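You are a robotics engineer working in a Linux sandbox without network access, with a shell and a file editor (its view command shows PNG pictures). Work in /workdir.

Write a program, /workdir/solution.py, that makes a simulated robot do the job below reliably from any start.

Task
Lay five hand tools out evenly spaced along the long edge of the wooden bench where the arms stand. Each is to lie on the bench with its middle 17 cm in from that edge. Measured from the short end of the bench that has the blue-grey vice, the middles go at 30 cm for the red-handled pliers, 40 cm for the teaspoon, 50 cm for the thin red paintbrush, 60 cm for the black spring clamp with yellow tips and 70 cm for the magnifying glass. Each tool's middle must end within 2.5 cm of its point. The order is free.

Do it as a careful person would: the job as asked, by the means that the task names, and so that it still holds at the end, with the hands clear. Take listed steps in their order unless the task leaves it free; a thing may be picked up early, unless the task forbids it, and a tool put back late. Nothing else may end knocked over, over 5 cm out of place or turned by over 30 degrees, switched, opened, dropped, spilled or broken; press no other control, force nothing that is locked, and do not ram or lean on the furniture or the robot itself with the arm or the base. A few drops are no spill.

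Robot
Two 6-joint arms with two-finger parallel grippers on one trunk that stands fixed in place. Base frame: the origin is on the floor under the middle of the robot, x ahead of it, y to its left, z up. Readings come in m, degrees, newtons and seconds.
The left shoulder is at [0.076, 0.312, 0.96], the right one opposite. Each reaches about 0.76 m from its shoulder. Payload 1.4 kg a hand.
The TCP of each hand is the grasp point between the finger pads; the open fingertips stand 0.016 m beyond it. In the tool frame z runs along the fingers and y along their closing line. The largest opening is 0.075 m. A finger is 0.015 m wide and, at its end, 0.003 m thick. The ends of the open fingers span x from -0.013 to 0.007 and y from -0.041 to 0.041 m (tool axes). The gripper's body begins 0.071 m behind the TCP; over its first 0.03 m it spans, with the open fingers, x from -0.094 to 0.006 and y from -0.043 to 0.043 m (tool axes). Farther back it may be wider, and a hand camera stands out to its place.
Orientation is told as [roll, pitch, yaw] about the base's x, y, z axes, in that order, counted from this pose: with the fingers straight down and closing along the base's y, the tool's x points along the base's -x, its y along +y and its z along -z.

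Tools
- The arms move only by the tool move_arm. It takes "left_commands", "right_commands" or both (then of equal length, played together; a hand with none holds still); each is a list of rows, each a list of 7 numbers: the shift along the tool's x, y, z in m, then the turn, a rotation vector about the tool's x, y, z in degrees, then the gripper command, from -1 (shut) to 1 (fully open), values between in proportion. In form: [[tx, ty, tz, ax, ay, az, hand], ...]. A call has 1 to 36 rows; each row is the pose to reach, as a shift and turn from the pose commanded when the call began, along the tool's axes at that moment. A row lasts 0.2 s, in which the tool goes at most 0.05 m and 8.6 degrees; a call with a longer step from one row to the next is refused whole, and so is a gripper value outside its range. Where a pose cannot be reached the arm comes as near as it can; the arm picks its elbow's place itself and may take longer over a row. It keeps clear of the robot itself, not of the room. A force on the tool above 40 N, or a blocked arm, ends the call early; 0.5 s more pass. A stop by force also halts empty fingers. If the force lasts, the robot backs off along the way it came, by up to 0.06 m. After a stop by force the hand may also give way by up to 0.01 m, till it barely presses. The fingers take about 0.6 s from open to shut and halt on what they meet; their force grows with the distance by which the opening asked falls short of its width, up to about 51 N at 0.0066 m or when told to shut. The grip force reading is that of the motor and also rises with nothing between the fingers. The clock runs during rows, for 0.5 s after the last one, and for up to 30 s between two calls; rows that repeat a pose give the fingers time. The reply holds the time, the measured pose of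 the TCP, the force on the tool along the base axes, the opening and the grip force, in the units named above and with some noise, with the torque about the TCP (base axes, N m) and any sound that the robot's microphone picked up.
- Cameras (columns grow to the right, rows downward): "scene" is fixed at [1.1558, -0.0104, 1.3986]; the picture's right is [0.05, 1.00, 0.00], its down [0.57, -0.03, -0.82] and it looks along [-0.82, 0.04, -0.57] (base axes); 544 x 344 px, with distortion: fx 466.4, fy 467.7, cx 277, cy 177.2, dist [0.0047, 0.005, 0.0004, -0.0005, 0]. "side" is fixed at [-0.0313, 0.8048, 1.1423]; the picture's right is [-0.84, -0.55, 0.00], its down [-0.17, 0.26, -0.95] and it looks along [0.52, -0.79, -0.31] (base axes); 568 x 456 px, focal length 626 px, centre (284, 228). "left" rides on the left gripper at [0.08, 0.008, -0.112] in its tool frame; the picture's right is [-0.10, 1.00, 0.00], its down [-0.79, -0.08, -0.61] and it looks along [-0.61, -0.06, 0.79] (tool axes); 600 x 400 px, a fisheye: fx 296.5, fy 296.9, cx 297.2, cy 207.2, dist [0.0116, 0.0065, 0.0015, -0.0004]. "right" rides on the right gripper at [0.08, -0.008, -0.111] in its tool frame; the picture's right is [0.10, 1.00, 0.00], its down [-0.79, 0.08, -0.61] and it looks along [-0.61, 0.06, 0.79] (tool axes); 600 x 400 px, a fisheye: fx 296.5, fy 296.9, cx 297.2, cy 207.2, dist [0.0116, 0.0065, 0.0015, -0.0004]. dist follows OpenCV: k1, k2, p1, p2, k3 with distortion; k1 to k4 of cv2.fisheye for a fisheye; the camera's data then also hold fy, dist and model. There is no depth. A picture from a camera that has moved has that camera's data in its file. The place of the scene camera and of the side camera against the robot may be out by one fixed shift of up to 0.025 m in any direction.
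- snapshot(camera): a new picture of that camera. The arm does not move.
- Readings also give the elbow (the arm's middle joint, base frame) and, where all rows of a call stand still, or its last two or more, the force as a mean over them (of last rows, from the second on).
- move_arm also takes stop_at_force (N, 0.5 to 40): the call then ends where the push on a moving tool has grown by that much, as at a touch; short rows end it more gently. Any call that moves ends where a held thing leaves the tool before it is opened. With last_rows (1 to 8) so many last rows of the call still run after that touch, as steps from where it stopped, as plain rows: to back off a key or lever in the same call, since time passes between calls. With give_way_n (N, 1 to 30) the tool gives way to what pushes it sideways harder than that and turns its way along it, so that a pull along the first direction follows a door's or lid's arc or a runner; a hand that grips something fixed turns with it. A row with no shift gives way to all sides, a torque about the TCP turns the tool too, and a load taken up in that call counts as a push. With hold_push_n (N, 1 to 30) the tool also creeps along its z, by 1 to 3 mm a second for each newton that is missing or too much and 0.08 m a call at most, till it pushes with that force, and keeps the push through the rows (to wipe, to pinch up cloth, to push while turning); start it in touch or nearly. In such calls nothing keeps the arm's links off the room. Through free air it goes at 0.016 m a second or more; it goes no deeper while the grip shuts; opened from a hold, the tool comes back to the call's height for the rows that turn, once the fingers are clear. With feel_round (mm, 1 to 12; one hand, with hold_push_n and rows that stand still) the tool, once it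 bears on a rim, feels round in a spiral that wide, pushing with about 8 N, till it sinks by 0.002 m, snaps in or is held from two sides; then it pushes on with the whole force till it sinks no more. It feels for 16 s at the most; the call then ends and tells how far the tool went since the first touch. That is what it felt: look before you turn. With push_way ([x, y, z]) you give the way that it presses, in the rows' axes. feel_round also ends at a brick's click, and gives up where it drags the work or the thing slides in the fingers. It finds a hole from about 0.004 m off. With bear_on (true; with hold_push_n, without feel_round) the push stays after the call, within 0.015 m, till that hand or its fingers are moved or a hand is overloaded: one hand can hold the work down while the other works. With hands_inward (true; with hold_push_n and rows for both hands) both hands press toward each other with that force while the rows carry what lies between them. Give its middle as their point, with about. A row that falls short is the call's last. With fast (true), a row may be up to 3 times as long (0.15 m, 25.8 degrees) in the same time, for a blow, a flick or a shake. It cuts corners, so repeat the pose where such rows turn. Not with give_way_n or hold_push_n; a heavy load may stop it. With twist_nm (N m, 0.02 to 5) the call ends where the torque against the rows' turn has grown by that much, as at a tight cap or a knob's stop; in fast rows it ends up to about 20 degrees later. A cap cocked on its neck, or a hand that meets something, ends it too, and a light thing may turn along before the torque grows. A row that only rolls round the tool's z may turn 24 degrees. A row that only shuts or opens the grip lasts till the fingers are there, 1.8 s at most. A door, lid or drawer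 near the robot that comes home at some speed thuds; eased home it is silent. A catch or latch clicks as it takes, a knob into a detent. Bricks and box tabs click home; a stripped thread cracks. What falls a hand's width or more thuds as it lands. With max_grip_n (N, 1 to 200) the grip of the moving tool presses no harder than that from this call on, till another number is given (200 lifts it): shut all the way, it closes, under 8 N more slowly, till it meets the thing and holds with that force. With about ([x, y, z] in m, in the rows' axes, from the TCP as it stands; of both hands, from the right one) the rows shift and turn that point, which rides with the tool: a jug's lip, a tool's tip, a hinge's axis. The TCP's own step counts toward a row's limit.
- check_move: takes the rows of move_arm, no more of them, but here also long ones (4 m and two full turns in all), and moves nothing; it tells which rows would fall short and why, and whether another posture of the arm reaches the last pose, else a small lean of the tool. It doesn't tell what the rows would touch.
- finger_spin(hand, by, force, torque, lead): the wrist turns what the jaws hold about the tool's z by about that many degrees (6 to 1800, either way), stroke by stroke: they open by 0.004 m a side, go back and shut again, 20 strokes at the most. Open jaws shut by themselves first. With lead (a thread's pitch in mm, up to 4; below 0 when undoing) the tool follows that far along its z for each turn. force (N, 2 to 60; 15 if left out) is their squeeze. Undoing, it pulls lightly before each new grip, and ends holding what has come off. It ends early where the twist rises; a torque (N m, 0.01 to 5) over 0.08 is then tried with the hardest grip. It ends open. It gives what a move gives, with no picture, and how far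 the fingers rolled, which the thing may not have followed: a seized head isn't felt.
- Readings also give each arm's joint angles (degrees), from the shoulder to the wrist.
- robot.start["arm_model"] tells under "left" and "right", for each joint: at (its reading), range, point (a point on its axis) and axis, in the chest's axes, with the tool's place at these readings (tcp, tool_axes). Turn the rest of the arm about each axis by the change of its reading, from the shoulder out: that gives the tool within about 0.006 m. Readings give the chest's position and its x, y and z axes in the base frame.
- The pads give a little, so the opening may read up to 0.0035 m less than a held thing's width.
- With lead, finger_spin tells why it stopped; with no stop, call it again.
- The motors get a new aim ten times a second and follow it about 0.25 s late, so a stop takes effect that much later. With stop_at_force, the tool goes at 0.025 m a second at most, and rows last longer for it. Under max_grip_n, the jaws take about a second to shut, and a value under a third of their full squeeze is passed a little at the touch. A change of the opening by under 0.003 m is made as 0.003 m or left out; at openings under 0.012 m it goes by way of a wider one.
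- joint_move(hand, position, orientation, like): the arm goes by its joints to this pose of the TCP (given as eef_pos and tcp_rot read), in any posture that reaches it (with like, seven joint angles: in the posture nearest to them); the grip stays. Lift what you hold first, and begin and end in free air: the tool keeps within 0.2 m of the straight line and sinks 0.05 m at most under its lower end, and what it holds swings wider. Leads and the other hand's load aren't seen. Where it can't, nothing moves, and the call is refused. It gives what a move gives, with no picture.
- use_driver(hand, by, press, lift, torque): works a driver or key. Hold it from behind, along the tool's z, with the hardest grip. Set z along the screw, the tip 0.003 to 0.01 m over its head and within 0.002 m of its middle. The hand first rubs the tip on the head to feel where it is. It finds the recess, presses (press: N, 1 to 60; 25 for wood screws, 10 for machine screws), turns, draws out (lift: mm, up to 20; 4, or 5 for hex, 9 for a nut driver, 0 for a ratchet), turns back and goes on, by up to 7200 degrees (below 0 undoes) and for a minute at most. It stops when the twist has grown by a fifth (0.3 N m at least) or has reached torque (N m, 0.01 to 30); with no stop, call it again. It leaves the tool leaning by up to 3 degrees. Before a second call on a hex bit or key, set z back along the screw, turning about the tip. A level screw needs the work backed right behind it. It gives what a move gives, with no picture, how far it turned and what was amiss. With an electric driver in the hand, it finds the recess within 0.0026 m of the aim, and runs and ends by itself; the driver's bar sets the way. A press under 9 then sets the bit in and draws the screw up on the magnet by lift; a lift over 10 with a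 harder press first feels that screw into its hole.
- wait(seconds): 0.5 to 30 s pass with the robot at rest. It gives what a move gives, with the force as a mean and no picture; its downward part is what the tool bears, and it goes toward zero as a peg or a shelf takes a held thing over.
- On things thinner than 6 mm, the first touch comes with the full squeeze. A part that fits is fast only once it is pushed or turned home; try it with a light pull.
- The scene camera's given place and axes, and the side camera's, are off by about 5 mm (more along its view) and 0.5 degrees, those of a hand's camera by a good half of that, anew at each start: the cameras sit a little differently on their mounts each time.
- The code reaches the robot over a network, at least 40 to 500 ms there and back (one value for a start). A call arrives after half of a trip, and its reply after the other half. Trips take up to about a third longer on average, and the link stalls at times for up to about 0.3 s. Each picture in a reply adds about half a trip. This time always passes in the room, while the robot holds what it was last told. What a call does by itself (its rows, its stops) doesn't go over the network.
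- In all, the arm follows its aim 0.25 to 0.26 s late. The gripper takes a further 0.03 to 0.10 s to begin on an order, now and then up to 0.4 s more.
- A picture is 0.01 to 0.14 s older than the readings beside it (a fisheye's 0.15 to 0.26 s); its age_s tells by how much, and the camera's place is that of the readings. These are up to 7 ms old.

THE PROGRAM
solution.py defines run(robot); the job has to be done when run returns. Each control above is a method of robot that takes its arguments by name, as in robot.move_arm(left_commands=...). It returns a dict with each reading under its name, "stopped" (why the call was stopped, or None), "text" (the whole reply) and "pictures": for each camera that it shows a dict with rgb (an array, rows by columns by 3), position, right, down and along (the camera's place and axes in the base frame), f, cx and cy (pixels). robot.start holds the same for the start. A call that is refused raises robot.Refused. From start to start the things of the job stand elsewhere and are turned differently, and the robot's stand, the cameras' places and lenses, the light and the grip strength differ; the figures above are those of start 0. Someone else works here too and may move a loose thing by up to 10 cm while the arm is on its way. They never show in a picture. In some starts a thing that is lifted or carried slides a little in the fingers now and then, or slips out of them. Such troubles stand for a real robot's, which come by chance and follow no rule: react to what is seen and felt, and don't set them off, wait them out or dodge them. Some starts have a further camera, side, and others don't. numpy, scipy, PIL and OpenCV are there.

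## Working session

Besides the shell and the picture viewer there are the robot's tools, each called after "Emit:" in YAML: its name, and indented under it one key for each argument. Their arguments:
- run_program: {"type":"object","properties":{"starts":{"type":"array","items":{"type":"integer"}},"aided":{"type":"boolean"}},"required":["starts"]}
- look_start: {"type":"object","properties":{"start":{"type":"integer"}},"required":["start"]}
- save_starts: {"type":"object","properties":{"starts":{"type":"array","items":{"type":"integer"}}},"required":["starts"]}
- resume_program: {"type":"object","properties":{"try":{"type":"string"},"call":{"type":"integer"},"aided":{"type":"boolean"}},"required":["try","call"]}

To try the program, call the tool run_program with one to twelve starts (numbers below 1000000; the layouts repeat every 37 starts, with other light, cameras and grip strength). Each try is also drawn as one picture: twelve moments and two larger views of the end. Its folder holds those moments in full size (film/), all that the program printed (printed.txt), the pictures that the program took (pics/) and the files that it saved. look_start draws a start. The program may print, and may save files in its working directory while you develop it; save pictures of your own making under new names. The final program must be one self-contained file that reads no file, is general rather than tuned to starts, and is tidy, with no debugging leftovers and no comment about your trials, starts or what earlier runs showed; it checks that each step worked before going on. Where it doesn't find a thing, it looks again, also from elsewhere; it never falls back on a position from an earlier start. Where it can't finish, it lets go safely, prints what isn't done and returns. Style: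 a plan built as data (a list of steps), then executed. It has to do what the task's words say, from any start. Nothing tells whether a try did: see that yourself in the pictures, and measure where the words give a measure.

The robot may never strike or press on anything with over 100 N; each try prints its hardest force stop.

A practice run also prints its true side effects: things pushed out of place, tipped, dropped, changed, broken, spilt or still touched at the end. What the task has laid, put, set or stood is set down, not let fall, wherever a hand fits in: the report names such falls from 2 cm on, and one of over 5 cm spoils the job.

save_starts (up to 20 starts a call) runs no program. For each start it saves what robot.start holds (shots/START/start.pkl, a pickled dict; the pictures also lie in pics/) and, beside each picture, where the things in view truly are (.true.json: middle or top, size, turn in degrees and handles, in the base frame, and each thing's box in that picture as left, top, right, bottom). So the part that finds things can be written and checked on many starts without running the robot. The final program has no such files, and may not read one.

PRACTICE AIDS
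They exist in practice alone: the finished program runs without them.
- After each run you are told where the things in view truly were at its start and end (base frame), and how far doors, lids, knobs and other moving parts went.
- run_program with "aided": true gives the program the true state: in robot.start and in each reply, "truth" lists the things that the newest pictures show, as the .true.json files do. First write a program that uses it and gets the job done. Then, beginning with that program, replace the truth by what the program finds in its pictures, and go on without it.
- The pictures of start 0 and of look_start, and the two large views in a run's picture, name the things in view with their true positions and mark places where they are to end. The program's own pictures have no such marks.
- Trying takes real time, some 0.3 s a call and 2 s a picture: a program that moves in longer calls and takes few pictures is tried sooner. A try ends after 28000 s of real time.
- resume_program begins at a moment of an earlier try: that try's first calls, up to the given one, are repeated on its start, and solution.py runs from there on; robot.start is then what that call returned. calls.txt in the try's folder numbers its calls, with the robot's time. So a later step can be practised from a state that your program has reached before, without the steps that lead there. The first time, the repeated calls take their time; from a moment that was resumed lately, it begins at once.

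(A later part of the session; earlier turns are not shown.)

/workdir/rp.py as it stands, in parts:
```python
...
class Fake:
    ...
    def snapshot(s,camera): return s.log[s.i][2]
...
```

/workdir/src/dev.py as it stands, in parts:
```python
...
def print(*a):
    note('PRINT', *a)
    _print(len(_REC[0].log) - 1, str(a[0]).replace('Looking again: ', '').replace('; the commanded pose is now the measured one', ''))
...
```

```bash
cd /workdir && cat solution.py | sed -n 800,1130p
```

```text
        cv2.fillConvexPoly(free, point_cell(before_bench)[:, ::-1].astype(np.int32), 1)
        for x, y, radius in np.vstack([np.zeros((0, 3))] + [tool.discs(place) for tool, place in places.items()]):
            cv2.circle(free, point_cell((x, y))[::-1].astype(int).tolist(), int(radius / MM) + 12, 1, -1)
        free = cv2.morphologyEx(free, cv2.MORPH_CLOSE, np.ones((13, 13)))
        self.distance = (ndimage.distance_transform_edt(free) - ndimage.distance_transform_edt(1 - free)) * MM

    def room(self, discs):
        """How far each of these discs keeps from all on the bench that is not one of the tools."""
        return ndimage.map_coordinates(self.distance, point_cell(discs[:, :2]).T, order=0) - discs[:, 2]

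    def spot(self, tool, depth, along, turn):
        yaw = self.bench.yaw - turn
        return Place(self.bench.point(depth, along) - turn2(yaw) @ tool.half_middle / 2, yaw)

    def strain(self, grasp, place):
        """A cost that grows as the elbow nears straight, where the arm is unsteady; infinite out of reach."""
        key = grasp[:4], *place.xy.round(3), round(place.yaw, 2)
        if key not in self.known_strains:
            poses = grasp_pose(grasp, place), grasp_pose(grasp, place, LIFT + 0.01), look_pose(grasp, place)
            camera = poses[0].p + poses[0].R @ CAMERA
            self.known_strains[key] = np.inf
            if camera[0] > BODY_FRONT and all(map(grasp.arm.reaches, poses)):
                self.known_strains[key] = shortfall(grasp.arm.posture(poses[0])[Arm.ELBOW], 45 * DEG)
        return self.known_strains[key]

    def grasps(self, tool, source, target, turn, others):
        """The ways to grip a tool for a move, each with a cost that grows where the hand is short of room."""
        for (i, along), (j, play), (k, tilt) in product(*map(enumerate, (tool.grips, self.PLAYS, self.TILTS))):
            width = tool.width(along, source.spread)
            grasp = Grasp(None, along, turn, tilt, min(OPEN, width + play))
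            cost = 0.1 * i + 0.2 * j + 0.05 * k + 5 * shortfall(grasp.opening - width, 0.012)
            cost += 0.08 * sum(int(move.grasp.along == along) + int(move.grasp.tilt == tilt)
                               for move in self.failed if move.tool is tool)
            for fingers, palm in (hand_discs(grasp, source), hand_discs(grasp, target)):
                cost += 2 * shortfall(min(clearance(fingers, others), *self.room(fingers)), 0.008)
                cost += 0.6 * shortfall(self.room(palm).min(), 0.02)
            yield cost, grasp

    def move(self, tool, places, depth, along):
        """The best way to bring a tool to this spot, or None."""
        source = places[tool]
        others = np.vstack([np.zeros((0, 3))] + [other.discs(at) for other, at in places.items() if other is not tool])
        pinned = any(other.width(0) < tool.width(0) and clearance(tool.discs(source), other.discs(at)) < 0.002
                     for other, at in places.items())
        options = []
        for turn, nearer in product((0, np.pi), (0, 0.005)):
            target = self.spot(tool, depth - nearer, along, turn)
            spacing, room = clearance(tool.discs(target), others), self.room(tool.discs(target))
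            if spacing > 0.006 and np.mean(room < 0) < 0.25 and np.cos(source.yaw + turn) > -0.5:
                base = 1 + 3 * pinned + 20 * nearer + shortfall(spacing, 0.015) + 0.3 * shortfall(room.min(), 0.008)
                options += [Move(base + cost, tool, grasp, source, target)
                            for cost, grasp in self.grasps(tool, source, target, turn, others)]
        arms = sorted(self.arms, key=lambda arm: -arm.sign * (source.xy[1] + self.bench.point(depth, along)[1]))
        best, least = None, np.inf
        for option, arm in product(sorted(options, key=lambda option: option.cost), arms):
            grasp, cost = option.grasp._replace(arm=arm), option.cost
            for place in source, option.target:
                cost += self.strain(grasp, place) if cost < least else 0
            if cost < least:
                best, least = option._replace(cost=cost, grasp=grasp), cost
        return best

    def direct(self, places):
        """The moves straight into the row that can be made."""
        key = tuple((*place.xy, place.yaw) for place in places.values())
        if key not in self.known_moves:
            self.known_moves[key] = [move for tool in self.astray(places)
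                                     if (move := self.move(tool, places, ROW_DEPTH, tool.along))]
        return self.known_moves[key]

    def aside(self, places):
        """Moves out of the way, to the nearest free spots."""
        for tool, place in places.items():
            here = self.bench.measure(place.xy)[1]
            spots = sorted(np.arange(0.1, 1.1, 0.025), key=lambda along: abs(along - here))
            yield from islice((move for along in spots if (move := self.move(tool, places, LANE - 0.01, along))), 8)

    def astray(self, places):
        return [tool for tool, place in places.items() if not self.bench.laid(tool, place)]

    def outlook(self, places, move=None):
        """What the whole job costs with this move first and always the easiest one after that."""
        move = move or min(self.direct(places), key=lambda move: move.cost, default=None)
        if not move:
            return 50 * len(self.astray(places))
        return move.cost + self.outlook({**places, move.tool: move.target})

    def next_move(self, places):
        """The move with the best outlook, or None; a tool goes aside only where no direct move is easy."""
        rated = [(self.outlook(places, move) + 0.01 * move.cost, move) for move in self.direct(places)]
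        cost, best = min(rated, key=lambda pair: pair[0], default=(self.outlook(places), None))
        if cost and not (best and best.cost < 2.5):
            rated = [(self.outlook(places, move) + 0.3, move) for move in self.aside(places)]
            cost, best = min([(cost, best)] + rated, key=lambda pair: pair[0])
        return best

    def steps(self):
        """The plan: a list of steps that lays every tool that can be laid."""
        places, plan = dict(self.places), []
        for _ in range(2 * len(TOOLS)):
            move = self.next_move(places)
            if not move:
                break
            plan += [Step(action, move) for action in ('approach', 'grip', 'carry', 'lay', 'check')]
            places[move.tool] = move.target
        return plan


# ---------------------------------------------------------------- doing the job

class Job:
    """Surveys the bench, has a plan made, and executes its steps."""

    ROUNDS = 30
    # Where the pictures of a survey are taken from: shifts inward and outward, changing from one survey to the next.
    VANTAGES = [(0, 0), (0.03, -0.07), (-0.02, 0.07)]

    def __init__(self, robot):
        self.arms = [Arm(robot, side) for side in ('left', 'right')]
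        self.bench, self.fronts, self.places = None, {}, {}
        self.failed = []                # moves that met a setback
        self.taken = set()              # tools that were gripped and have not been laid since
        self.held = None                # the move whose tool is in the hand
        self.grip_height = 0            # of the fingertips, when they took it

    # ------------------------------------------------ getting about

    def rest(self, arm):
        pose = hand_pose((0.27, arm.sign * 0.38, TOP + 0.23), 0, 5 * DEG)
        if np.linalg.norm(arm.pose.p - pose.p) > 0.04:
            self.travel(arm, pose)

    def travel(self, arm, target, pace=0.04, within=0.02, lane=LANE):
        """Go to the target, by way of the lane where the hand is or gets farther in than that."""
        for pose in (arm.pose, target) if self.bench else ():
            excess = self.bench.measure(pose.p[:2])[0] - lane
            if excess > 0.015 and np.linalg.norm(target.p - arm.pose.p) > 0.03:
                arm.move(shifted(pose, np.r_[-excess * unit(self.bench.yaw), 0]), pace, 2 * within)
        arm.move(target, pace, within)

    # ------------------------------------------------ looking

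    def find_front(self, arm):
        """Roughly the x of the front edge, as this arm's readings have it."""
        for x, y, tilt in ((0.27, 0.38, 5), (0.27, 0.25, 0), (0.35, 0.25, 15)):
            arm.move(hand_pose((x, arm.sign * y, TOP + 0.23), 0, tilt * DEG))
            edge = Overhead(View(arm)).edge(0, 1, (0.15, 0.6), (-1, 1))
            if len(edge):
                return np.median(edge[:, 0])
        raise Setback('the front edge of the bench is not in sight')

    def sweep(self, inward, outward):
        """Pictures along the front of the bench, by one hand after the other."""
        views = []
        for arm in self.arms:
            arm.set_fingers(OPEN)
            front = self.bench.point(0, 0.5)[0] if self.bench else self.fronts[arm]
            for y in (0.02, 0.17, 0.32, 0.47):
                poses = (hand_pose((front + 0.02 + inward - back, arm.sign * (y + outward), TOP + 0.23), 0, tilt * DEG)
                         for back, tilt in product((0, 0.03, 0.06), (12, 16, 20, 24)))
                pose = next(filter(arm.reaches, poses), None)
                if pose:
                    arm.move(pose)
                    views.append(self.bench.look(arm) if self.bench else View(arm))
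            arm.finger_offset = View.OFFSETS[np.argmax(sum(view.finger_edges for view in views if view.arm is arm))]
            self.rest(arm)
        return views

    def survey(self, vantage):
        """Find the bench, if that is still to do, and the tools on it; gives the cue maps."""
        for arm in self.arms:
            if not self.bench:
                arm.bias = np.zeros(Arm.TERMS)
                self.fronts[arm] = self.find_front(arm)
        views = self.sweep(*vantage)
        self.bench = self.bench or Bench(views, np.mean(list(self.fronts.values())))
        cues = [Cues(view, self.bench) for view in views]
        self.places = {}
        for tool in TOOLS:
            fit = search(cues, tool, (self.bench.point(0.16, 0.5)[0], 0), (0.17, 0.7), np.arange(0, 360, 6) * DEG)
            if fit.score > tool.least:
                self.places[tool] = fit.place._replace(fallen=tool in self.taken)
                for cue in cues:
                    cue.wipe(tool, fit.place)
        return cues

    def sight(self, arm, tool, expected):
        """Where the hand's camera shows a tool that should be about there, or None."""
        cue = Cues(self.bench.look(arm), self.bench)
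        fit = search([cue], tool, expected.xy, (0.03, 0.03), expected.yaw + np.arange(-20, 21, 4) * DEG)
        return fit.place if fit.score > 0.8 * tool.least else None

    def confirm(self, arm, tool):
        """Check that a tool still lies where it was last seen, and sharpen that."""
        before = self.places[tool]
        place = self.sight(arm, tool, before)
        if not place or not alike(place, before, 0.014, 10 * DEG):
            raise Setback(f'no {tool.name} at the expected place')
        self.places[tool] = place

    # ------------------------------------------------ the steps

    def approach(self, move):
        """Bring the open fingers over the tool."""
        tool, grasp, arm = move.tool, move.grasp, move.grasp.arm
        for other in self.arms:
            if other is not arm:
                self.rest(other)
        arm.opening = grasp.opening
        self.travel(arm, look_pose(grasp, self.places[tool]), within=0.008)
        self.confirm(arm, tool)
        arm.move(grasp_pose(grasp, self.places[tool], 0.035), 0.02, 0.003)
        self.confirm(arm, tool)

    def lower(self, arm, pose):
        """Lower the hand till it lightly touches, which should be at about this pose."""
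        touched = arm.touch_down(pose)
        if not touched or arm.pose.p[2] > pose.p[2] + 0.009:
            raise Setback(f'the {arm.side} hand does not meet the bench where it should')

    def check_hold(self, move):
        arm = move.grasp.arm
        shut, spread = (move.tool.width(move.grasp.along, spread) for spread in (0, move.source.spread))
        if not max(EMPTY, shut - 0.014) < arm.width < spread + 0.014:
            raise Setback(f'no proper hold on the {move.tool.name}')

    def grip(self, move):
        arm, place = move.grasp.arm, self.places[move.tool]
        self.lower(arm, grasp_pose(move.grasp, place))
        self.held, self.grip_height = move, arm.pose.p[2] - TOP - TIP
        self.taken.add(move.tool)
        arm.set_fingers(0)
        self.check_hold(move)

    def carry(self, move):
        self.bring(move, move.target)

    def bring(self, move, place):
        """Lift the held tool, and take it low over the bench to just above this place."""
        grasp, arm = move.grasp, move.grasp.arm
        arm.move(shifted(arm.pose, (0, 0, TOP + TIP + LIFT - arm.pose.p[2])), 0.012, 0.005)
        self.check_hold(move)
        self.travel(arm, grasp_pose(grasp, place, LIFT), 0.02, 0.004, LANE + grasp.along * np.cos(grasp.turn))
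        self.check_hold(move)

    def lay(self, move):
        arm = move.grasp.arm
        self.lower(arm, grasp_pose(move.grasp, move.target, self.grip_height))
        self.check_hold(move)
        self.release(arm, move.grasp.opening)
        self.places[move.tool] = move.target
        self.taken.discard(move.tool)

    def release(self, arm, opening):
        arm.set_fingers(opening)
        self.held = None
        arm.move(shifted(arm.pose, (0, 0, 0.04)), 0.012, 0.008)

    def check(self, move):
        """Look whether the tool lies where it was to be laid."""
        move.grasp.arm.move(look_pose(move.grasp, move.target), 0.025, 0.008)
        self.confirm(move.grasp.arm, move.tool)

    # ------------------------------------------------ the whole

    def put_back(self, move):
        """Set a held tool down where it was taken from, or failing that where it is."""
        arm = move.grasp.arm
        with suppress(Setback):
            self.check_hold(move)
            self.bring(move, self.places[move.tool])
        if arm.width > EMPTY:
            with suppress(Setback):
                arm.touch_down(shifted(arm.pose, (0, 0, TOP + TIP - arm.pose.p[2])))

    def clear_hands(self):
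        """Let go safely of what is held, and take both hands away from the bench."""
        if self.held:
            arm = self.held.grasp.arm
            if arm.width > EMPTY and arm.pose.p[2] > TOP + TIP + 0.009:
                self.put_back(self.held)
            self.release(arm, max(self.held.grasp.opening, arm.width + 0.015))
        for arm in self.arms:
            if arm.pose.p[2] < TOP + 0.07:
                arm.move(shifted(arm.pose, (0, 0, TOP + 0.08 - arm.pose.p[2])), 0.015)
            self.rest(arm)

    def undone(self):
        """What is still to do, as far as is known."""
        return [f'{tool.name} ' + ('not in place' if tool in self.places else 'not found')
                for tool in TOOLS if tool not in self.places or not self.bench.laid(tool, self.places[tool])]

    def plan(self, vantage, patient):
        """Survey the bench and list the steps to take; none yet while patient and a tool has not been found."""
        cues = self.survey(vantage)
        if patient and len(self.places) < len(TOOLS):
            return []
        return Planner(self.bench, self.arms, cues, self.places, self.failed).steps()

    def execute(self, plan):
        for step in plan:
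            try:
                getattr(self, step.action)(step.move)
            except Setback:
                self.failed.append(step.move)
                raise

    def run(self):
        idle = 0                        # surveys in a row that led to no step
        for vantage in islice(cycle(self.VANTAGES), self.ROUNDS):
            try:
                self.clear_hands()
                plan = self.plan(vantage, patient=idle == 0)
                if not self.undone():
                    print('Done: all five tools lie in the row.')
                    return
                idle = 0 if plan else idle + 1
                if idle > len(self.VANTAGES):
                    break
                self.execute(plan)
            except Setback as setback:
                print(f'Looking again: {setback}.')
        with suppress(Setback):
            self.clear_hands()
        print('Not done: ' + (', '.join(self.undone()) or 'the last check of the row') + '.')


def run(robot):
    Job(robot).run()
```

```bash
cd /workdir && sed -n 120,400p runs/022_start88825/calls.txt | tr '\n' ';' | sed 's/ s move_arm/m/g; s/ s snapshot/S/g'; echo; ls runs/022_start88825/pics | tr '\n' ' '; ls runs/022_start88825/film
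```

```text
120 185.2S;121 187.3m;122 187.5S;123 189.6m;124 189.8S;125 191.9m;126 192.1S;127 194.3m;128 195.8m;129 198.4m;130 198.6S;131 200.7m;132 200.9S;133 203.0m;134 203.3S;135 205.4m;136 205.5S;137 207.9m;138 222.1m;139 222.3S;140 224.4m;141 224.5S;142 226.3m;143 227.4m;144 228.4m;145 229.3m;146 230.2m;147 231.1m;148 232.0m;149 232.9m;150 233.8m;151 234.7m;152 236.3m;153 238.0m;154 239.4m;155 240.5m;156 241.9m;157 243.2m;158 244.5m;159 245.6m;160 246.4m;161 247.3m;162 248.2m;163 249.1m;164 249.9m;165 252.0m;166 253.7m;167 255.0m;168 256.5m;169 256.6S;170 259.1m;171 259.3S;172 261.4m;173 261.6S;174 263.3m;175 264.6m;176 265.7m;177 266.6m;178 267.4m;179 268.3m;180 269.2m;181 270.1m;182 270.9m;183 272.6m;184 274.3m;185 275.6m;186 277.0m;187 279.1m;188 280.4m;189 281.5m;190 282.8m;191 284.0m;192 285.1m;193 286.0m;194 287.0m;195 287.8m;196 288.7m;197 289.6m;198 291.3m;199 293.0m;200 294.3m;201 295.8m;202 295.9S;203 299.2m;204 301.9m;205 302.0S;206 304.5m;207 305.6m;208 305.8S;209 307.9m;210 309.0m;211 309.8m;212 310.8m;213 311.6m;214 312.5m;215 313.4m;216 314.3m;217 316.0m;218 317.5m;219 318.8m;220 320.7m;221 321.8m;222 323.1m;223 324.4m;224 325.7m;225 326.6m;226 327.5m;227 328.4m;228 329.2m;229 330.1m;230 331.0m;231 332.7m;232 334.4m;233 335.7m;234 337.0m;235 337.2S;236 340.8m;237 340.9S;238 343.2m;239 344.3m;240 344.5S;241 346.5m;242 347.8m;243 348.9m;244 349.8m;245 350.6m;246 351.5m;247 352.5m;248 354.3m;249 355.8m;250 357.1m;251 360.4m;252 361.7m;253 363.0m;254 364.1m;255 365.1m;256 365.9m;257 366.9m;258 367.8m;259 368.7m;260 369.6m;261 371.4m;262 373.0m;263 374.3m;264 375.8m;265 376.0S;266 379.6m;267 381.5m;268 384.2m;269 384.4S;270 386.6m;271 386.8S;272 388.9m;273 389.1S;274 391.2m;275 391.3S;276 393.2m;277 394.9m;278 397.6m;279 397.8S;280 399.9m;281 400.1S;282 402.3m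;283 402.5S;284 404.9m;285 405.1S;286 407.0m;
000_left.json 000_left.png 000_right.json 000_right.png 000_scene.json 000_scene.png 000_side.json 000_side.png 005_left.json 005_left.png 007_right.json 007_right.png 011_left.json 011_left.png 013_left.json 013_left.png 015_left.json 015_left.png 018_left.json 018_left.png 023_right.json 023_right.png 025_right.json 025_right.png 027_right.json 027_right.png 030_right.json 030_right.png 034_left.json 034_left.png 037_left.json 037_left.png 044_left.json 044_left.png 046_left.json 046_left.png 048_left.json 048_left.png 051_left.json 051_left.png 056_right.json 056_right.png 058_right.json 058_right.png 060_right.json 060_right.png 063_right.json 063_right.png 067_left.json 067_left.png 070_left.json 070_left.png 102_left.json 102_left.png 104_left.json 104_left.png 106_left.json 106_left.png 142_left.json 142_left.png 144_left.json 144_left.png 146_left.json 146_left.png 148_left.json 148_left.png 153_right.json 153_right.png 155_right.json 155_right.png 157_right.json 157_right.png 159_right.json 159_right.png 164_left.json 164_left.png 166_left.json 166_left.png 196_left.json 196_left.png 198_left.json 198_left.png 201_left.json 201_left.png 232_left.json 232_left.png 235_right.json 235_right.png 238_right.json 238_right.png 267_right.json 267_right.png 269_right.json 269_right.png 273_right.json 273_right.png 299_right.json 299_right.png 304_left.json 304_left.png 306_left.json 306_left.png 308_left.json 308_left.png 310_left.json 310_left.png 314_right.json 314_right.png 316_right.json 316_right.png 319_right.json 319_right.png 321_right.json 321_right.png 00_0s.png
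01_17s.png
02_61s.png
03_81s.png
04_110s.png
05_138s.png
06_165s.png
07_208s.png
08_247s.png
09_291s.png
10_362s.png
11_407s.png
```

View /workdir/runs/022_start88825/film.png

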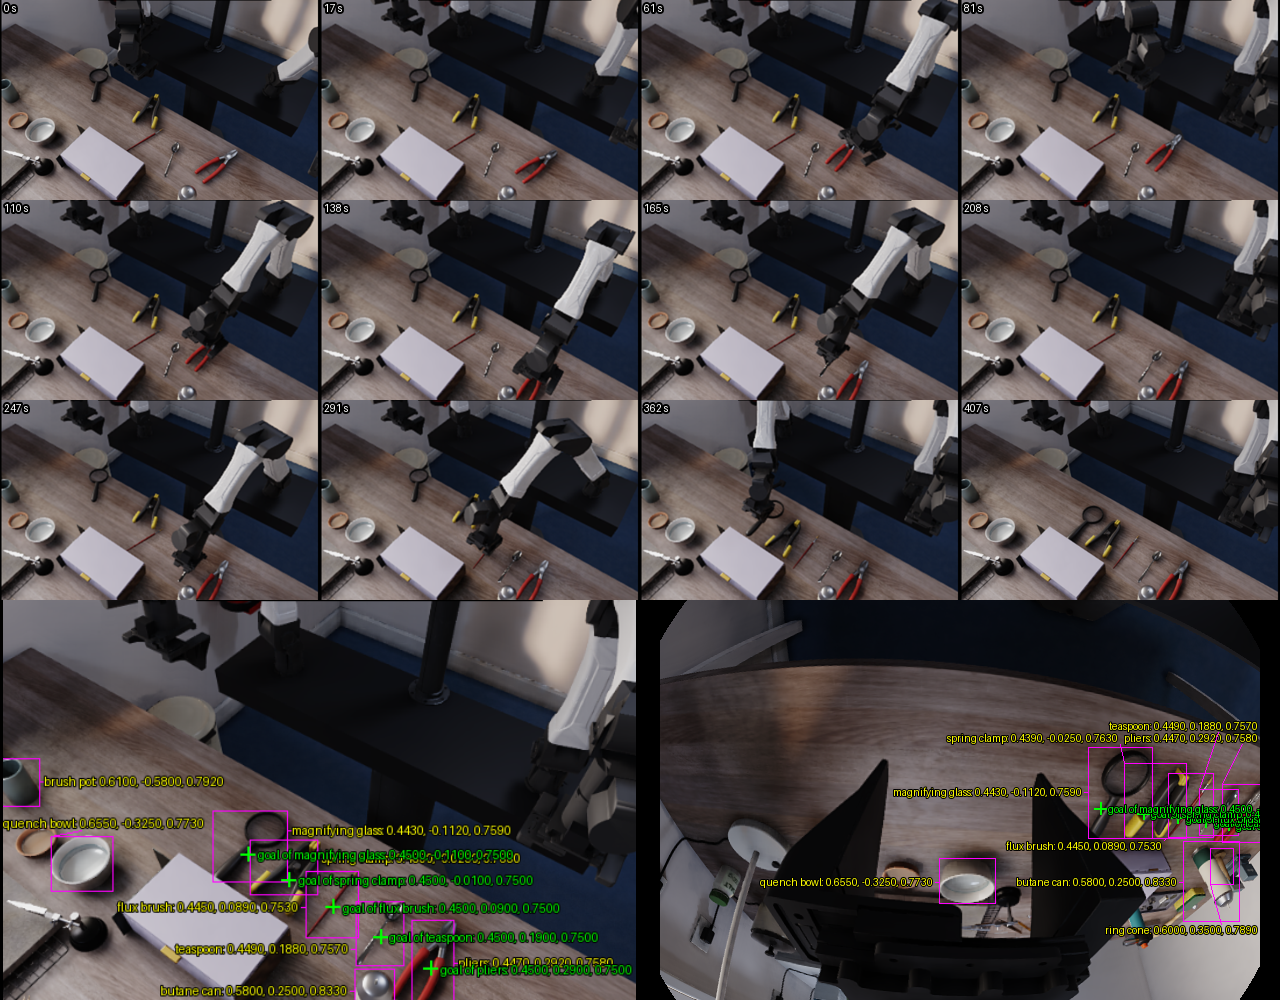

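```bash
cd /workdir && cat > solution.py <<'EOF'
import cv2
def run(robot):
    print(robot.start.get('text'))
    for k, v in robot.start.items():
        if k not in ('pictures', 'arm_model', 'text'):
            print(k, v)
    for cam in ('scene', 'side', 'left'):
        try:
            robot.snapshot(camera=cam)
        except Exception as e:
            print(cam, e)
EOF
```

```text
(no output)
```

Emit:
resume_program:
  try: "022_start88825"
  call: 116

```text
start 88825: the program ran to its end; ended at 179 s after 3 calls; force stops 1, the hardest at 40 N; side effects: none; picture: runs/023_start88825/film.png
truly, at the start (base frame, m): pliers middle [0.388, 0.272, 0.758], turned 160.0 degrees; bare bench strip top [0.405, -0.2, 0.75], turned 90.0 degrees; teaspoon middle [0.462, 0.121, 0.757], turned -165.0 degrees; flux brush middle [0.451, -0.004, 0.753], turned 160.0 degrees; spring clamp middle [0.339, -0.087, 0.763], turned -165.0 degrees; magnifying glass middle [0.356, -0.339, 0.759], turned -145.0 degrees; lilac case lid middle [0.622, -0.047, 0.822], turned to -0.0 degrees (shut 0.0, open 105.0); steel heat shield middle [0.639, -0.195, 0.785], turned 90.0 degrees; lilac case middle [0.622, -0.047, 0.784], turned 90.0 degrees; ring cone middle [0.6, 0.35, 0.789], turned 90.0 degrees; vice jaw middle [0.674, 0.49, 0.803], slid to 0.0 (shut 0.0, open 0.038); butane can middle [0.58, 0.25, 0.833], turned 90.0 degrees; quench bowl middle [0.655, -0.325, 0.773], turned 90.0 degrees
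truly, at the end (base frame, m): pliers middle [0.447, 0.292, 0.758], turned -180.0 degrees; bare bench strip top [0.405, -0.2, 0.75], turned 90.0 degrees; teaspoon middle [0.448, 0.188, 0.757], turned 179.0 degrees; flux brush middle [0.451, -0.004, 0.753], turned 160.0 degrees; spring clamp middle [0.339, -0.087, 0.763], turned -165.0 degrees; magnifying glass middle [0.356, -0.339, 0.759], turned -145.0 degrees; butane can middle [0.58, 0.25, 0.833], turned 90.0 degrees; ring cone middle [0.6, 0.35, 0.789], turned 90.0 degrees; lilac case lid middle [0.622, -0.047, 0.822], turned to -0.0 degrees (shut 0.0, open 105.0); lilac case middle [0.622, -0.047, 0.784], turned 90.0 degrees; torch gas knob middle [0.765, 0.15, 0.875], turned to 0.0 degrees (shut 0.0, open 120.0); butane blowtorch middle [0.765, 0.109, 0.821], turned 90.0 degrees; torch igniter button middle [0.765, 0.125, 0.897], slid to -0.0 (shut 0.0, open 0.005); wide silver ring middle [0.79, 0.23, 0.76], turned 90.0 degrees; silver ingot middle [0.79, 0.28, 0.76], turned 170.0 degrees; vice jaw middle [0.674, 0.49, 0.803], slid to 0.0 (shut 0.0, open 0.038)
truly, parts that move: lilac case lid turns from 0 (shut) to 105 (open) degrees: -0 at the start, -0 to -0 on the way, -0 at the end; vice jaw slides from 0 (shut) to 38 (open) mm: 0 at the start, 0 to 0 on the way, 0 at the end; torch gas knob turns from 0 (shut) to 120 (open) degrees: 0 at the start, 0 to 0 on the way, 0 at the end; torch igniter button slides from 0 (shut) to 5 (open) mm: -0 at the start, -0 to -0 on the way, -0 at the end; third hand swivel turns from -80 (shut) to 80 (open) degrees: 0 at the start, 0 to 0 on the way, 0 at the end; vice crank turns from 0 (shut) to 3420 (open) degrees: 0 at the start, 0 to 0 on the way, 0 at the end
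t: 178.3
left_eef_pos: [0.418, 0.1893, 0.8381]
left_tcp_rot: [-2.1, -32.7, 2.5]
left_force: [3.4, -0.5, -1.3]
left_moment: [-0.03, 0.0, -0.04]
left_gripper_width: 0.0358
left_grasp_force: 0.0
left_joint angles: [19.3, 13.8, 0.0, 126.9, 7.9, 99.6, 18.5]
left_elbow: [0.138, 0.2732, 1.2162]
right_eef_pos: [0.2692, -0.3829, 0.9814]
right_tcp_rot: [1.2, -4.5, 2.6]
right_force: [0.2, 1.2, 1.2]
right_moment: [0.01, 0.01, 0.03]
right_gripper_width: 0.0749
right_grasp_force: 0.1
right_joint angles: [-19.5, -4.9, 0.0, 108.3, 72.9, 87.2, -22.0]
right_elbow: [0.0579, -0.299, 1.2229]
left joints allow a turn about the tool's z of: [140.0, -100.0]
chest position: [-0.0, 0.0001, 0.96]
chest axes: [[1.0, 0.0, 0.0], [0.0, 1.0, 0.0], [0.0, 0.0, 1.0]]
stops so far: 1, the hardest at 40 N
stopped None
t 178.3
left_eef_pos [0.418, 0.1893, 0.8381]
left_tcp_rot [-2.1, -32.7, 2.5]
left_force [3.4, -0.5, -1.3]
left_moment [-0.03, 0.0, -0.04]
left_gripper_width 0.0358
left_grasp_force 0.0
left_joint angles [19.3, 13.8, 0.0, 126.9, 7.9, 99.6, 18.5]
left_elbow [0.138, 0.2732, 1.2162]
right_eef_pos [0.2692, -0.3829, 0.9814]
right_tcp_rot [1.2, -4.5, 2.6]
right_force [0.2, 1.2, 1.2]
right_moment [0.01, 0.01, 0.03]
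right_gripper_width 0.0749
right_grasp_force 0.1
right_joint angles [-19.5, -4.9, 0.0, 108.3, 72.9, 87.2, -22.0]
right_elbow [0.0579, -0.299, 1.2229]
left joints allow a turn about the tool's z of [140.0, -100.0]
chest position [-0.0, 0.0001, 0.96]
chest axes [[1.0, 0.0, 0.0], [0.0, 1.0, 0.0], [0.0, 0.0, 1.0]]
stops so far 1, the hardest at 40 N
```

Emit:
resume_program:
  try: "022_start88825"
  call: 115

```text
start 88825: the program ran to its end; ended at 178 s after 3 calls; force stops 1, the hardest at 40 N; side effects: none; picture: runs/024_start88825/film.png
truly, at the start (base frame, m): pliers middle [0.388, 0.272, 0.758], turned 160.0 degrees; bare bench strip top [0.405, -0.2, 0.75], turned 90.0 degrees; teaspoon middle [0.462, 0.121, 0.757], turned -165.0 degrees; flux brush middle [0.451, -0.004, 0.753], turned 160.0 degrees; spring clamp middle [0.339, -0.087, 0.763], turned -165.0 degrees; magnifying glass middle [0.356, -0.339, 0.759], turned -145.0 degrees; lilac case lid middle [0.622, -0.047, 0.822], turned to -0.0 degrees (shut 0.0, open 105.0); steel heat shield middle [0.639, -0.195, 0.785], turned 90.0 degrees; lilac case middle [0.622, -0.047, 0.784], turned 90.0 degrees; ring cone middle [0.6, 0.35, 0.789], turned 90.0 degrees; vice jaw middle [0.674, 0.49, 0.803], slid to 0.0 (shut 0.0, open 0.038); butane can middle [0.58, 0.25, 0.833], turned 90.0 degrees; quench bowl middle [0.655, -0.325, 0.773], turned 90.0 degrees
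truly, at the end (base frame, m): pliers middle [0.447, 0.292, 0.758], turned -180.0 degrees; bare bench strip top [0.405, -0.2, 0.75], turned 90.0 degrees; teaspoon middle [0.448, 0.188, 0.757], turned 179.0 degrees; flux brush middle [0.451, -0.004, 0.753], turned 160.0 degrees; spring clamp middle [0.339, -0.087, 0.763], turned -165.0 degrees; magnifying glass middle [0.356, -0.339, 0.759], turned -145.0 degrees; butane can middle [0.58, 0.25, 0.833], turned 90.0 degrees; ring cone middle [0.6, 0.35, 0.789], turned 90.0 degrees; lilac case lid middle [0.622, -0.047, 0.822], turned to -0.0 degrees (shut 0.0, open 105.0); lilac case middle [0.622, -0.047, 0.784], turned 90.0 degrees; torch gas knob middle [0.765, 0.15, 0.875], turned to 0.0 degrees (shut 0.0, open 120.0); butane blowtorch middle [0.765, 0.109, 0.821], turned 90.0 degrees; torch igniter button middle [0.765, 0.125, 0.897], slid to -0.0 (shut 0.0, open 0.005); wide silver ring middle [0.79, 0.23, 0.76], turned 90.0 degrees; silver ingot middle [0.79, 0.28, 0.76], turned 170.0 degrees; silver disc middle [0.787, 0.325, 0.755], turned 90.0 degrees
truly, parts that move: lilac case lid turns from 0 (shut) to 105 (open) degrees: -0 at the start, -0 to -0 on the way, -0 at the end; vice jaw slides from 0 (shut) to 38 (open) mm: 0 at the start, 0 to 0 on the way, 0 at the end; torch gas knob turns from 0 (shut) to 120 (open) degrees: 0 at the start, 0 to 0 on the way, 0 at the end; torch igniter button slides from 0 (shut) to 5 (open) mm: -0 at the start, -0 to -0 on the way, -0 at the end; third hand swivel turns from -80 (shut) to 80 (open) degrees: 0 at the start, 0 to 0 on the way, 0 at the end; vice crank turns from 0 (shut) to 3420 (open) degrees: 0 at the start, 0 to 0 on the way, 0 at the end
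t: 177.1
left_eef_pos: [0.4571, 0.1884, 0.8347]
left_tcp_rot: [-1.9, -33.0, 2.5]
left_force: [3.5, -1.4, -3.2]
left_moment: [-0.03, -0.08, 0.0]
left_gripper_width: 0.0358
left_grasp_force: 0.0
left_joint angles: [17.5, 21.1, 0.0, 117.9, 9.1, 99.0, 16.9]
left_elbow: [0.17, 0.2652, 1.2062]
right_eef_pos: [0.2692, -0.3829, 0.9814]
right_tcp_rot: [1.2, -4.5, 2.6]
right_force: [0.1, 1.2, 1.2]
right_moment: [0.02, 0.01, 0.03]
right_gripper_width: 0.0749
right_grasp_force: 0.1
right_joint angles: [-19.5, -4.9, 0.0, 108.3, 72.9, 87.2, -22.0]
right_elbow: [0.0579, -0.299, 1.2229]
left joints allow a turn about the tool's z of: [140.0, -100.0]
chest position: [-0.0, 0.0001, 0.96]
chest axes: [[1.0, 0.0, 0.0], [0.0, 1.0, 0.0], [0.0, 0.0, 1.0]]
stops so far: 1, the hardest at 40 N
stopped None
t 177.1
left_eef_pos [0.4571, 0.1884, 0.8347]
left_tcp_rot [-1.9, -33.0, 2.5]
left_force [3.5, -1.4, -3.2]
left_moment [-0.03, -0.08, 0.0]
left_gripper_width 0.0358
left_grasp_force 0.0
left_joint angles [17.5, 21.1, 0.0, 117.9, 9.1, 99.0, 16.9]
left_elbow [0.17, 0.2652, 1.2062]
right_eef_pos [0.2692, -0.3829, 0.9814]
right_tcp_rot [1.2, -4.5, 2.6]
right_force [0.1, 1.2, 1.2]
right_moment [0.02, 0.01, 0.03]
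right_gripper_width 0.0749
right_grasp_force 0.1
right_joint angles [-19.5, -4.9, 0.0, 108.3, 72.9, 87.2, -22.0]
right_elbow [0.0579, -0.299, 1.2229]
left joints allow a turn about the tool's z of [140.0, -100.0]
chest position [-0.0, 0.0001, 0.96]
chest axes [[1.0, 0.0, 0.0], [0.0, 1.0, 0.0], [0.0, 0.0, 1.0]]
stops so far 1, the hardest at 40 N
```

Emit:
resume_program:
  try: "022_start88825"
  call: 114

```text
start 88825: the program ran to its end; ended at 176 s after 3 calls; force stops 1, the hardest at 40 N; side effects: none; picture: runs/025_start88825/film.png
truly, at the start (base frame, m): pliers middle [0.388, 0.272, 0.758], turned 160.0 degrees; bare bench strip top [0.405, -0.2, 0.75], turned 90.0 degrees; teaspoon middle [0.462, 0.121, 0.757], turned -165.0 degrees; flux brush middle [0.451, -0.004, 0.753], turned 160.0 degrees; spring clamp middle [0.339, -0.087, 0.763], turned -165.0 degrees; magnifying glass middle [0.356, -0.339, 0.759], turned -145.0 degrees; lilac case lid middle [0.622, -0.047, 0.822], turned to -0.0 degrees (shut 0.0, open 105.0); steel heat shield middle [0.639, -0.195, 0.785], turned 90.0 degrees; lilac case middle [0.622, -0.047, 0.784], turned 90.0 degrees; ring cone middle [0.6, 0.35, 0.789], turned 90.0 degrees; vice jaw middle [0.674, 0.49, 0.803], slid to 0.0 (shut 0.0, open 0.038); butane can middle [0.58, 0.25, 0.833], turned 90.0 degrees; quench bowl middle [0.655, -0.325, 0.773], turned 90.0 degrees
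truly, at the end (base frame, m): pliers middle [0.447, 0.292, 0.758], turned -180.0 degrees; bare bench strip top [0.405, -0.2, 0.75], turned 90.0 degrees; teaspoon middle [0.448, 0.188, 0.757], turned 179.0 degrees; flux brush middle [0.451, -0.004, 0.753], turned 160.0 degrees; spring clamp middle [0.339, -0.087, 0.763], turned -165.0 degrees; magnifying glass middle [0.356, -0.339, 0.759], turned -145.0 degrees; butane can middle [0.58, 0.25, 0.833], turned 90.0 degrees; ring cone middle [0.6, 0.35, 0.789], turned 90.0 degrees; lilac case middle [0.622, -0.047, 0.784], turned 90.0 degrees; lilac case lid middle [0.622, -0.047, 0.822], turned to -0.0 degrees (shut 0.0, open 105.0); butane blowtorch middle [0.765, 0.109, 0.821], turned 90.0 degrees; torch gas knob middle [0.765, 0.15, 0.875], turned to 0.0 degrees (shut 0.0, open 120.0); torch igniter button middle [0.765, 0.125, 0.897], slid to -0.0 (shut 0.0, open 0.005); wide silver ring middle [0.79, 0.23, 0.76], turned 90.0 degrees; silver ingot middle [0.79, 0.28, 0.76], turned 170.0 degrees; silver disc middle [0.787, 0.325, 0.755], turned 90.0 degrees
truly, parts that move: lilac case lid turns from 0 (shut) to 105 (open) degrees: -0 at the start, -0 to -0 on the way, -0 at the end; vice jaw slides from 0 (shut) to 38 (open) mm: 0 at the start, 0 to 0 on the way, 0 at the end; torch gas knob turns from 0 (shut) to 120 (open) degrees: 0 at the start, 0 to 0 on the way, 0 at the end; torch igniter button slides from 0 (shut) to 5 (open) mm: -0 at the start, -0 to -0 on the way, -0 at the end; third hand swivel turns from -80 (shut) to 80 (open) degrees: 0 at the start, 0 to 0 on the way, 0 at the end; vice crank turns from 0 (shut) to 3420 (open) degrees: 0 at the start, 0 to 0 on the way, 0 at the end
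t: 175.6
left_eef_pos: [0.4575, 0.1885, 0.7983]
left_tcp_rot: [-1.8, -32.9, 2.5]
left_force: [-0.2, -0.3, -2.7]
left_moment: [-0.03, -0.08, 0.02]
left_gripper_width: 0.0358
left_grasp_force: 0.0
left_joint angles: [17.5, 26.3, 0.0, 120.4, 1.4, 99.0, 16.9]
left_elbow: [0.191, 0.2592, 1.1972]
right_eef_pos: [0.2692, -0.3829, 0.9814]
right_tcp_rot: [1.2, -4.5, 2.6]
right_force: [0.1, 1.2, 1.2]
right_moment: [0.01, 0.01, 0.03]
right_gripper_width: 0.0749
right_grasp_force: 0.1
right_joint angles: [-19.5, -4.9, 0.0, 108.3, 72.9, 87.2, -22.0]
right_elbow: [0.0579, -0.299, 1.2229]
left joints allow a turn about the tool's z of: [140.0, -100.0]
chest position: [-0.0, 0.0001, 0.96]
chest axes: [[1.0, 0.0, 0.0], [0.0, 1.0, 0.0], [0.0, 0.0, 1.0]]
stops so far: 1, the hardest at 40 N
stopped None
t 175.6
left_eef_pos [0.4575, 0.1885, 0.7983]
left_tcp_rot [-1.8, -32.9, 2.5]
left_force [-0.2, -0.3, -2.7]
left_moment [-0.03, -0.08, 0.02]
left_gripper_width 0.0358
left_grasp_force 0.0
left_joint angles [17.5, 26.3, 0.0, 120.4, 1.4, 99.0, 16.9]
left_elbow [0.191, 0.2592, 1.1972]
right_eef_pos [0.2692, -0.3829, 0.9814]
right_tcp_rot [1.2, -4.5, 2.6]
right_force [0.1, 1.2, 1.2]
right_moment [0.01, 0.01, 0.03]
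right_gripper_width 0.0749
right_grasp_force 0.1
right_joint angles [-19.5, -4.9, 0.0, 108.3, 72.9, 87.2, -22.0]
right_elbow [0.0579, -0.299, 1.2229]
left joints allow a turn about the tool's z of [140.0, -100.0]
chest position [-0.0, 0.0001, 0.96]
chest axes [[1.0, 0.0, 0.0], [0.0, 1.0, 0.0], [0.0, 0.0, 1.0]]
stops so far 1, the hardest at 40 N
```

```bash
cd /workdir && ls runs/023_start88825/pics | tail -12
```

```text
139_scene.json
139_scene.png
140_side.json
140_side.png
141_left.json
141_left.png
```

Emit:
resume_program:
  try: "022_start88825"
  call: 113

```text
start 88825: the program ran to its end; ended at 175 s after 3 calls; force stops 1, the hardest at 40 N; side effects: none; picture: runs/026_start88825/film.png
truly, at the start (base frame, m): pliers middle [0.388, 0.272, 0.758], turned 160.0 degrees; bare bench strip top [0.405, -0.2, 0.75], turned 90.0 degrees; teaspoon middle [0.462, 0.121, 0.757], turned -165.0 degrees; flux brush middle [0.451, -0.004, 0.753], turned 160.0 degrees; spring clamp middle [0.339, -0.087, 0.763], turned -165.0 degrees; magnifying glass middle [0.356, -0.339, 0.759], turned -145.0 degrees; lilac case lid middle [0.622, -0.047, 0.822], turned to -0.0 degrees (shut 0.0, open 105.0); steel heat shield middle [0.639, -0.195, 0.785], turned 90.0 degrees; lilac case middle [0.622, -0.047, 0.784], turned 90.0 degrees; ring cone middle [0.6, 0.35, 0.789], turned 90.0 degrees; vice jaw middle [0.674, 0.49, 0.803], slid to 0.0 (shut 0.0, open 0.038); butane can middle [0.58, 0.25, 0.833], turned 90.0 degrees; quench bowl middle [0.655, -0.325, 0.773], turned 90.0 degrees
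truly, at the end (base frame, m): pliers middle [0.447, 0.292, 0.758], turned -180.0 degrees; bare bench strip top [0.405, -0.2, 0.75], turned 90.0 degrees; teaspoon middle [0.448, 0.188, 0.757], turned 179.0 degrees; flux brush middle [0.451, -0.004, 0.753], turned 160.0 degrees; spring clamp middle [0.339, -0.087, 0.763], turned -165.0 degrees; magnifying glass middle [0.356, -0.339, 0.759], turned -145.0 degrees; butane can middle [0.58, 0.25, 0.833], turned 90.0 degrees; ring cone middle [0.6, 0.35, 0.789], turned 90.0 degrees; lilac case middle [0.622, -0.047, 0.784], turned 90.0 degrees; lilac case lid middle [0.622, -0.047, 0.822], turned to -0.0 degrees (shut 0.0, open 105.0); butane blowtorch middle [0.765, 0.109, 0.821], turned 90.0 degrees; torch gas knob middle [0.765, 0.15, 0.875], turned to 0.0 degrees (shut 0.0, open 120.0); wide silver ring middle [0.79, 0.23, 0.76], turned 90.0 degrees; torch igniter button middle [0.765, 0.125, 0.897], slid to -0.0 (shut 0.0, open 0.005); silver ingot middle [0.79, 0.28, 0.76], turned 170.0 degrees; silver disc middle [0.787, 0.325, 0.755], turned 90.0 degrees
truly, parts that move: lilac case lid turns from 0 (shut) to 105 (open) degrees: -0 at the start, -0 to -0 on the way, -0 at the end; vice jaw slides from 0 (shut) to 38 (open) mm: 0 at the start, 0 to 0 on the way, 0 at the end; torch gas knob turns from 0 (shut) to 120 (open) degrees: 0 at the start, 0 to 0 on the way, 0 at the end; torch igniter button slides from 0 (shut) to 5 (open) mm: -0 at the start, -0 to -0 on the way, -0 at the end; third hand swivel turns from -80 (shut) to 80 (open) degrees: 0 at the start, 0 to 0 on the way, 0 at the end; vice crank turns from 0 (shut) to 3420 (open) degrees: 0 at the start, 0 to 0 on the way, 0 at the end
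t: 173.8
left_eef_pos: [0.4619, 0.1872, 0.7659]
left_tcp_rot: [-2.2, -33.7, 2.7]
left_force: [0.9, -0.9, 0.1]
left_mean force: [0.88, -0.8, 0.46]
left_moment: [0.01, 0.03, 0.05]
left_gripper_width: 0.0358
left_grasp_force: 0.1
left_joint angles: [17.5, 32.1, 0.0, 121.5, -6.3, 99.0, 16.9]
left_elbow: [0.2132, 0.2519, 1.184]
right_eef_pos: [0.2691, -0.3828, 0.9815]
right_tcp_rot: [1.2, -4.5, 2.6]
right_force: [0.1, 0.1, 0.8]
right_mean force: [0.15, -0.31, 0.01]
right_moment: [-0.01, 0.01, 0.02]
right_gripper_width: 0.0749
right_grasp_force: 0.1
right_joint angles: [-19.5, -4.9, 0.0, 108.3, 72.9, 87.2, -22.0]
right_elbow: [0.0582, -0.299, 1.223]
left joints allow a turn about the tool's z of: [140.0, -100.0]
chest position: [-0.0, 0.0001, 0.96]
chest axes: [[1.0, 0.0, 0.0], [0.0, 1.0, 0.0], [0.0, 0.0, 1.0]]
stops so far: 1, the hardest at 40 N
stopped None
t 173.8
left_eef_pos [0.4619, 0.1872, 0.7659]
left_tcp_rot [-2.2, -33.7, 2.7]
left_force [0.9, -0.9, 0.1]
left_mean force [0.88, -0.8, 0.46]
left_moment [0.01, 0.03, 0.05]
left_gripper_width 0.0358
left_grasp_force 0.1
left_joint angles [17.5, 32.1, 0.0, 121.5, -6.3, 99.0, 16.9]
left_elbow [0.2132, 0.2519, 1.184]
right_eef_pos [0.2691, -0.3828, 0.9815]
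right_tcp_rot [1.2, -4.5, 2.6]
right_force [0.1, 0.1, 0.8]
right_mean force [0.15, -0.31, 0.01]
right_moment [-0.01, 0.01, 0.02]
right_gripper_width 0.0749
right_grasp_force 0.1
right_joint angles [-19.5, -4.9, 0.0, 108.3, 72.9, 87.2, -22.0]
right_elbow [0.0582, -0.299, 1.223]
left joints allow a turn about the tool's z of [140.0, -100.0]
chest position [-0.0, 0.0001, 0.96]
chest axes [[1.0, 0.0, 0.0], [0.0, 1.0, 0.0], [0.0, 0.0, 1.0]]
stops so far 1, the hardest at 40 N
```

Emit:
resume_program:
  try: "022_start88825"
  call: 112

```text
start 88825: the program ran to its end; ended at 173 s after 3 calls; force stops 1, the hardest at 40 N; side effects: spoon is still touched; picture: runs/027_start88825/film.png
truly, at the start (base frame, m): pliers middle [0.388, 0.272, 0.758], turned 160.0 degrees; bare bench strip top [0.405, -0.2, 0.75], turned 90.0 degrees; teaspoon middle [0.462, 0.121, 0.757], turned -165.0 degrees; flux brush middle [0.451, -0.004, 0.753], turned 160.0 degrees; spring clamp middle [0.339, -0.087, 0.763], turned -165.0 degrees; magnifying glass middle [0.356, -0.339, 0.759], turned -145.0 degrees; lilac case lid middle [0.622, -0.047, 0.822], turned to -0.0 degrees (shut 0.0, open 105.0); steel heat shield middle [0.639, -0.195, 0.785], turned 90.0 degrees; lilac case middle [0.622, -0.047, 0.784], turned 90.0 degrees; ring cone middle [0.6, 0.35, 0.789], turned 90.0 degrees; vice jaw middle [0.674, 0.49, 0.803], slid to 0.0 (shut 0.0, open 0.038); butane can middle [0.58, 0.25, 0.833], turned 90.0 degrees; quench bowl middle [0.655, -0.325, 0.773], turned 90.0 degrees
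truly, at the end (base frame, m): pliers middle [0.447, 0.292, 0.758], turned -180.0 degrees; bare bench strip top [0.405, -0.2, 0.75], turned 90.0 degrees; teaspoon middle [0.448, 0.188, 0.758], turned 179.0 degrees; flux brush middle [0.451, -0.004, 0.753], turned 160.0 degrees; spring clamp middle [0.339, -0.087, 0.763], turned -165.0 degrees; magnifying glass middle [0.356, -0.339, 0.759], turned -145.0 degrees; butane can middle [0.58, 0.25, 0.833], turned 90.0 degrees; ring cone middle [0.6, 0.35, 0.789], turned 90.0 degrees; lilac case middle [0.622, -0.047, 0.784], turned 90.0 degrees; lilac case lid middle [0.622, -0.047, 0.822], turned to -0.0 degrees (shut 0.0, open 105.0); butane blowtorch middle [0.765, 0.109, 0.821], turned 90.0 degrees; torch gas knob middle [0.765, 0.15, 0.875], turned to 0.0 degrees (shut 0.0, open 120.0); wide silver ring middle [0.79, 0.23, 0.76], turned 90.0 degrees; torch igniter button middle [0.765, 0.125, 0.897], slid to -0.0 (shut 0.0, open 0.005); silver ingot middle [0.79, 0.28, 0.76], turned 170.0 degrees; silver disc middle [0.787, 0.325, 0.755], turned 90.0 degrees
truly, parts that move: lilac case lid turns from 0 (shut) to 105 (open) degrees: -0 at the start, -0 to -0 on the way, -0 at the end; vice jaw slides from 0 (shut) to 38 (open) mm: 0 at the start, 0 to 0 on the way, 0 at the end; torch gas knob turns from 0 (shut) to 120 (open) degrees: 0 at the start, 0 to 0 on the way, 0 at the end; torch igniter button slides from 0 (shut) to 5 (open) mm: -0 at the start, -0 to -0 on the way, -0 at the end; third hand swivel turns from -80 (shut) to 80 (open) degrees: 0 at the start, 0 to 0 on the way, 0 at the end; vice crank turns from 0 (shut) to 3420 (open) degrees: 0 at the start, 0 to 0 on the way, 0 at the end
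t: 172.1
left_eef_pos: [0.4617, 0.1871, 0.7659]
left_tcp_rot: [-2.2, -33.7, 2.7]
left_force: [0.0, -0.5, -0.2]
left_moment: [-0.01, -0.06, 0.02]
left_gripper_width: 0.0058
left_grasp_force: 60.0
left_joint angles: [17.5, 32.1, 0.0, 121.5, -6.2, 99.0, 16.9]
left_elbow: [0.213, 0.2522, 1.1842]
right_eef_pos: [0.2692, -0.3829, 0.9814]
right_tcp_rot: [1.2, -4.5, 2.6]
right_force: [0.1, 1.2, 1.2]
right_moment: [0.02, 0.01, 0.03]
right_gripper_width: 0.0749
right_grasp_force: 0.1
right_joint angles: [-19.5, -4.9, 0.0, 108.3, 72.9, 87.2, -22.0]
right_elbow: [0.0579, -0.299, 1.2229]
left joints allow a turn about the tool's z of: [140.0, -100.0]
chest position: [-0.0, 0.0001, 0.96]
chest axes: [[1.0, 0.0, 0.0], [0.0, 1.0, 0.0], [0.0, 0.0, 1.0]]
stops so far: 1, the hardest at 40 N
stopped in row 1 (left hand): the force on the tool passed its limit at 40 N (the readings are from after the stop); the commanded pose is now the measured one
stopped stopped in row 1 (left hand): the force on the tool passed its limit at 40 N (the readings are from after the stop); the commanded pose is now the measured one
t 172.1
left_eef_pos [0.4617, 0.1871, 0.7659]
left_tcp_rot [-2.2, -33.7, 2.7]
left_force [0.0, -0.5, -0.2]
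left_moment [-0.01, -0.06, 0.02]
left_gripper_width 0.0058
left_grasp_force 60.0
left_joint angles [17.5, 32.1, 0.0, 121.5, -6.2, 99.0, 16.9]
left_elbow [0.213, 0.2522, 1.1842]
right_eef_pos [0.2692, -0.3829, 0.9814]
right_tcp_rot [1.2, -4.5, 2.6]
right_force [0.1, 1.2, 1.2]
right_moment [0.02, 0.01, 0.03]
right_gripper_width 0.0749
right_grasp_force 0.1
right_joint angles [-19.5, -4.9, 0.0, 108.3, 72.9, 87.2, -22.0]
right_elbow [0.0579, -0.299, 1.2229]
left joints allow a turn about the tool's z of [140.0, -100.0]
chest position [-0.0, 0.0001, 0.96]
chest axes [[1.0, 0.0, 0.0], [0.0, 1.0, 0.0], [0.0, 0.0, 1.0]]
stops so far 1, the hardest at 40 N
stopped in row 1 (left hand) the force on the tool passed its limit at 40 N (the readings are from after the stop); the commanded pose is now the measured one
```

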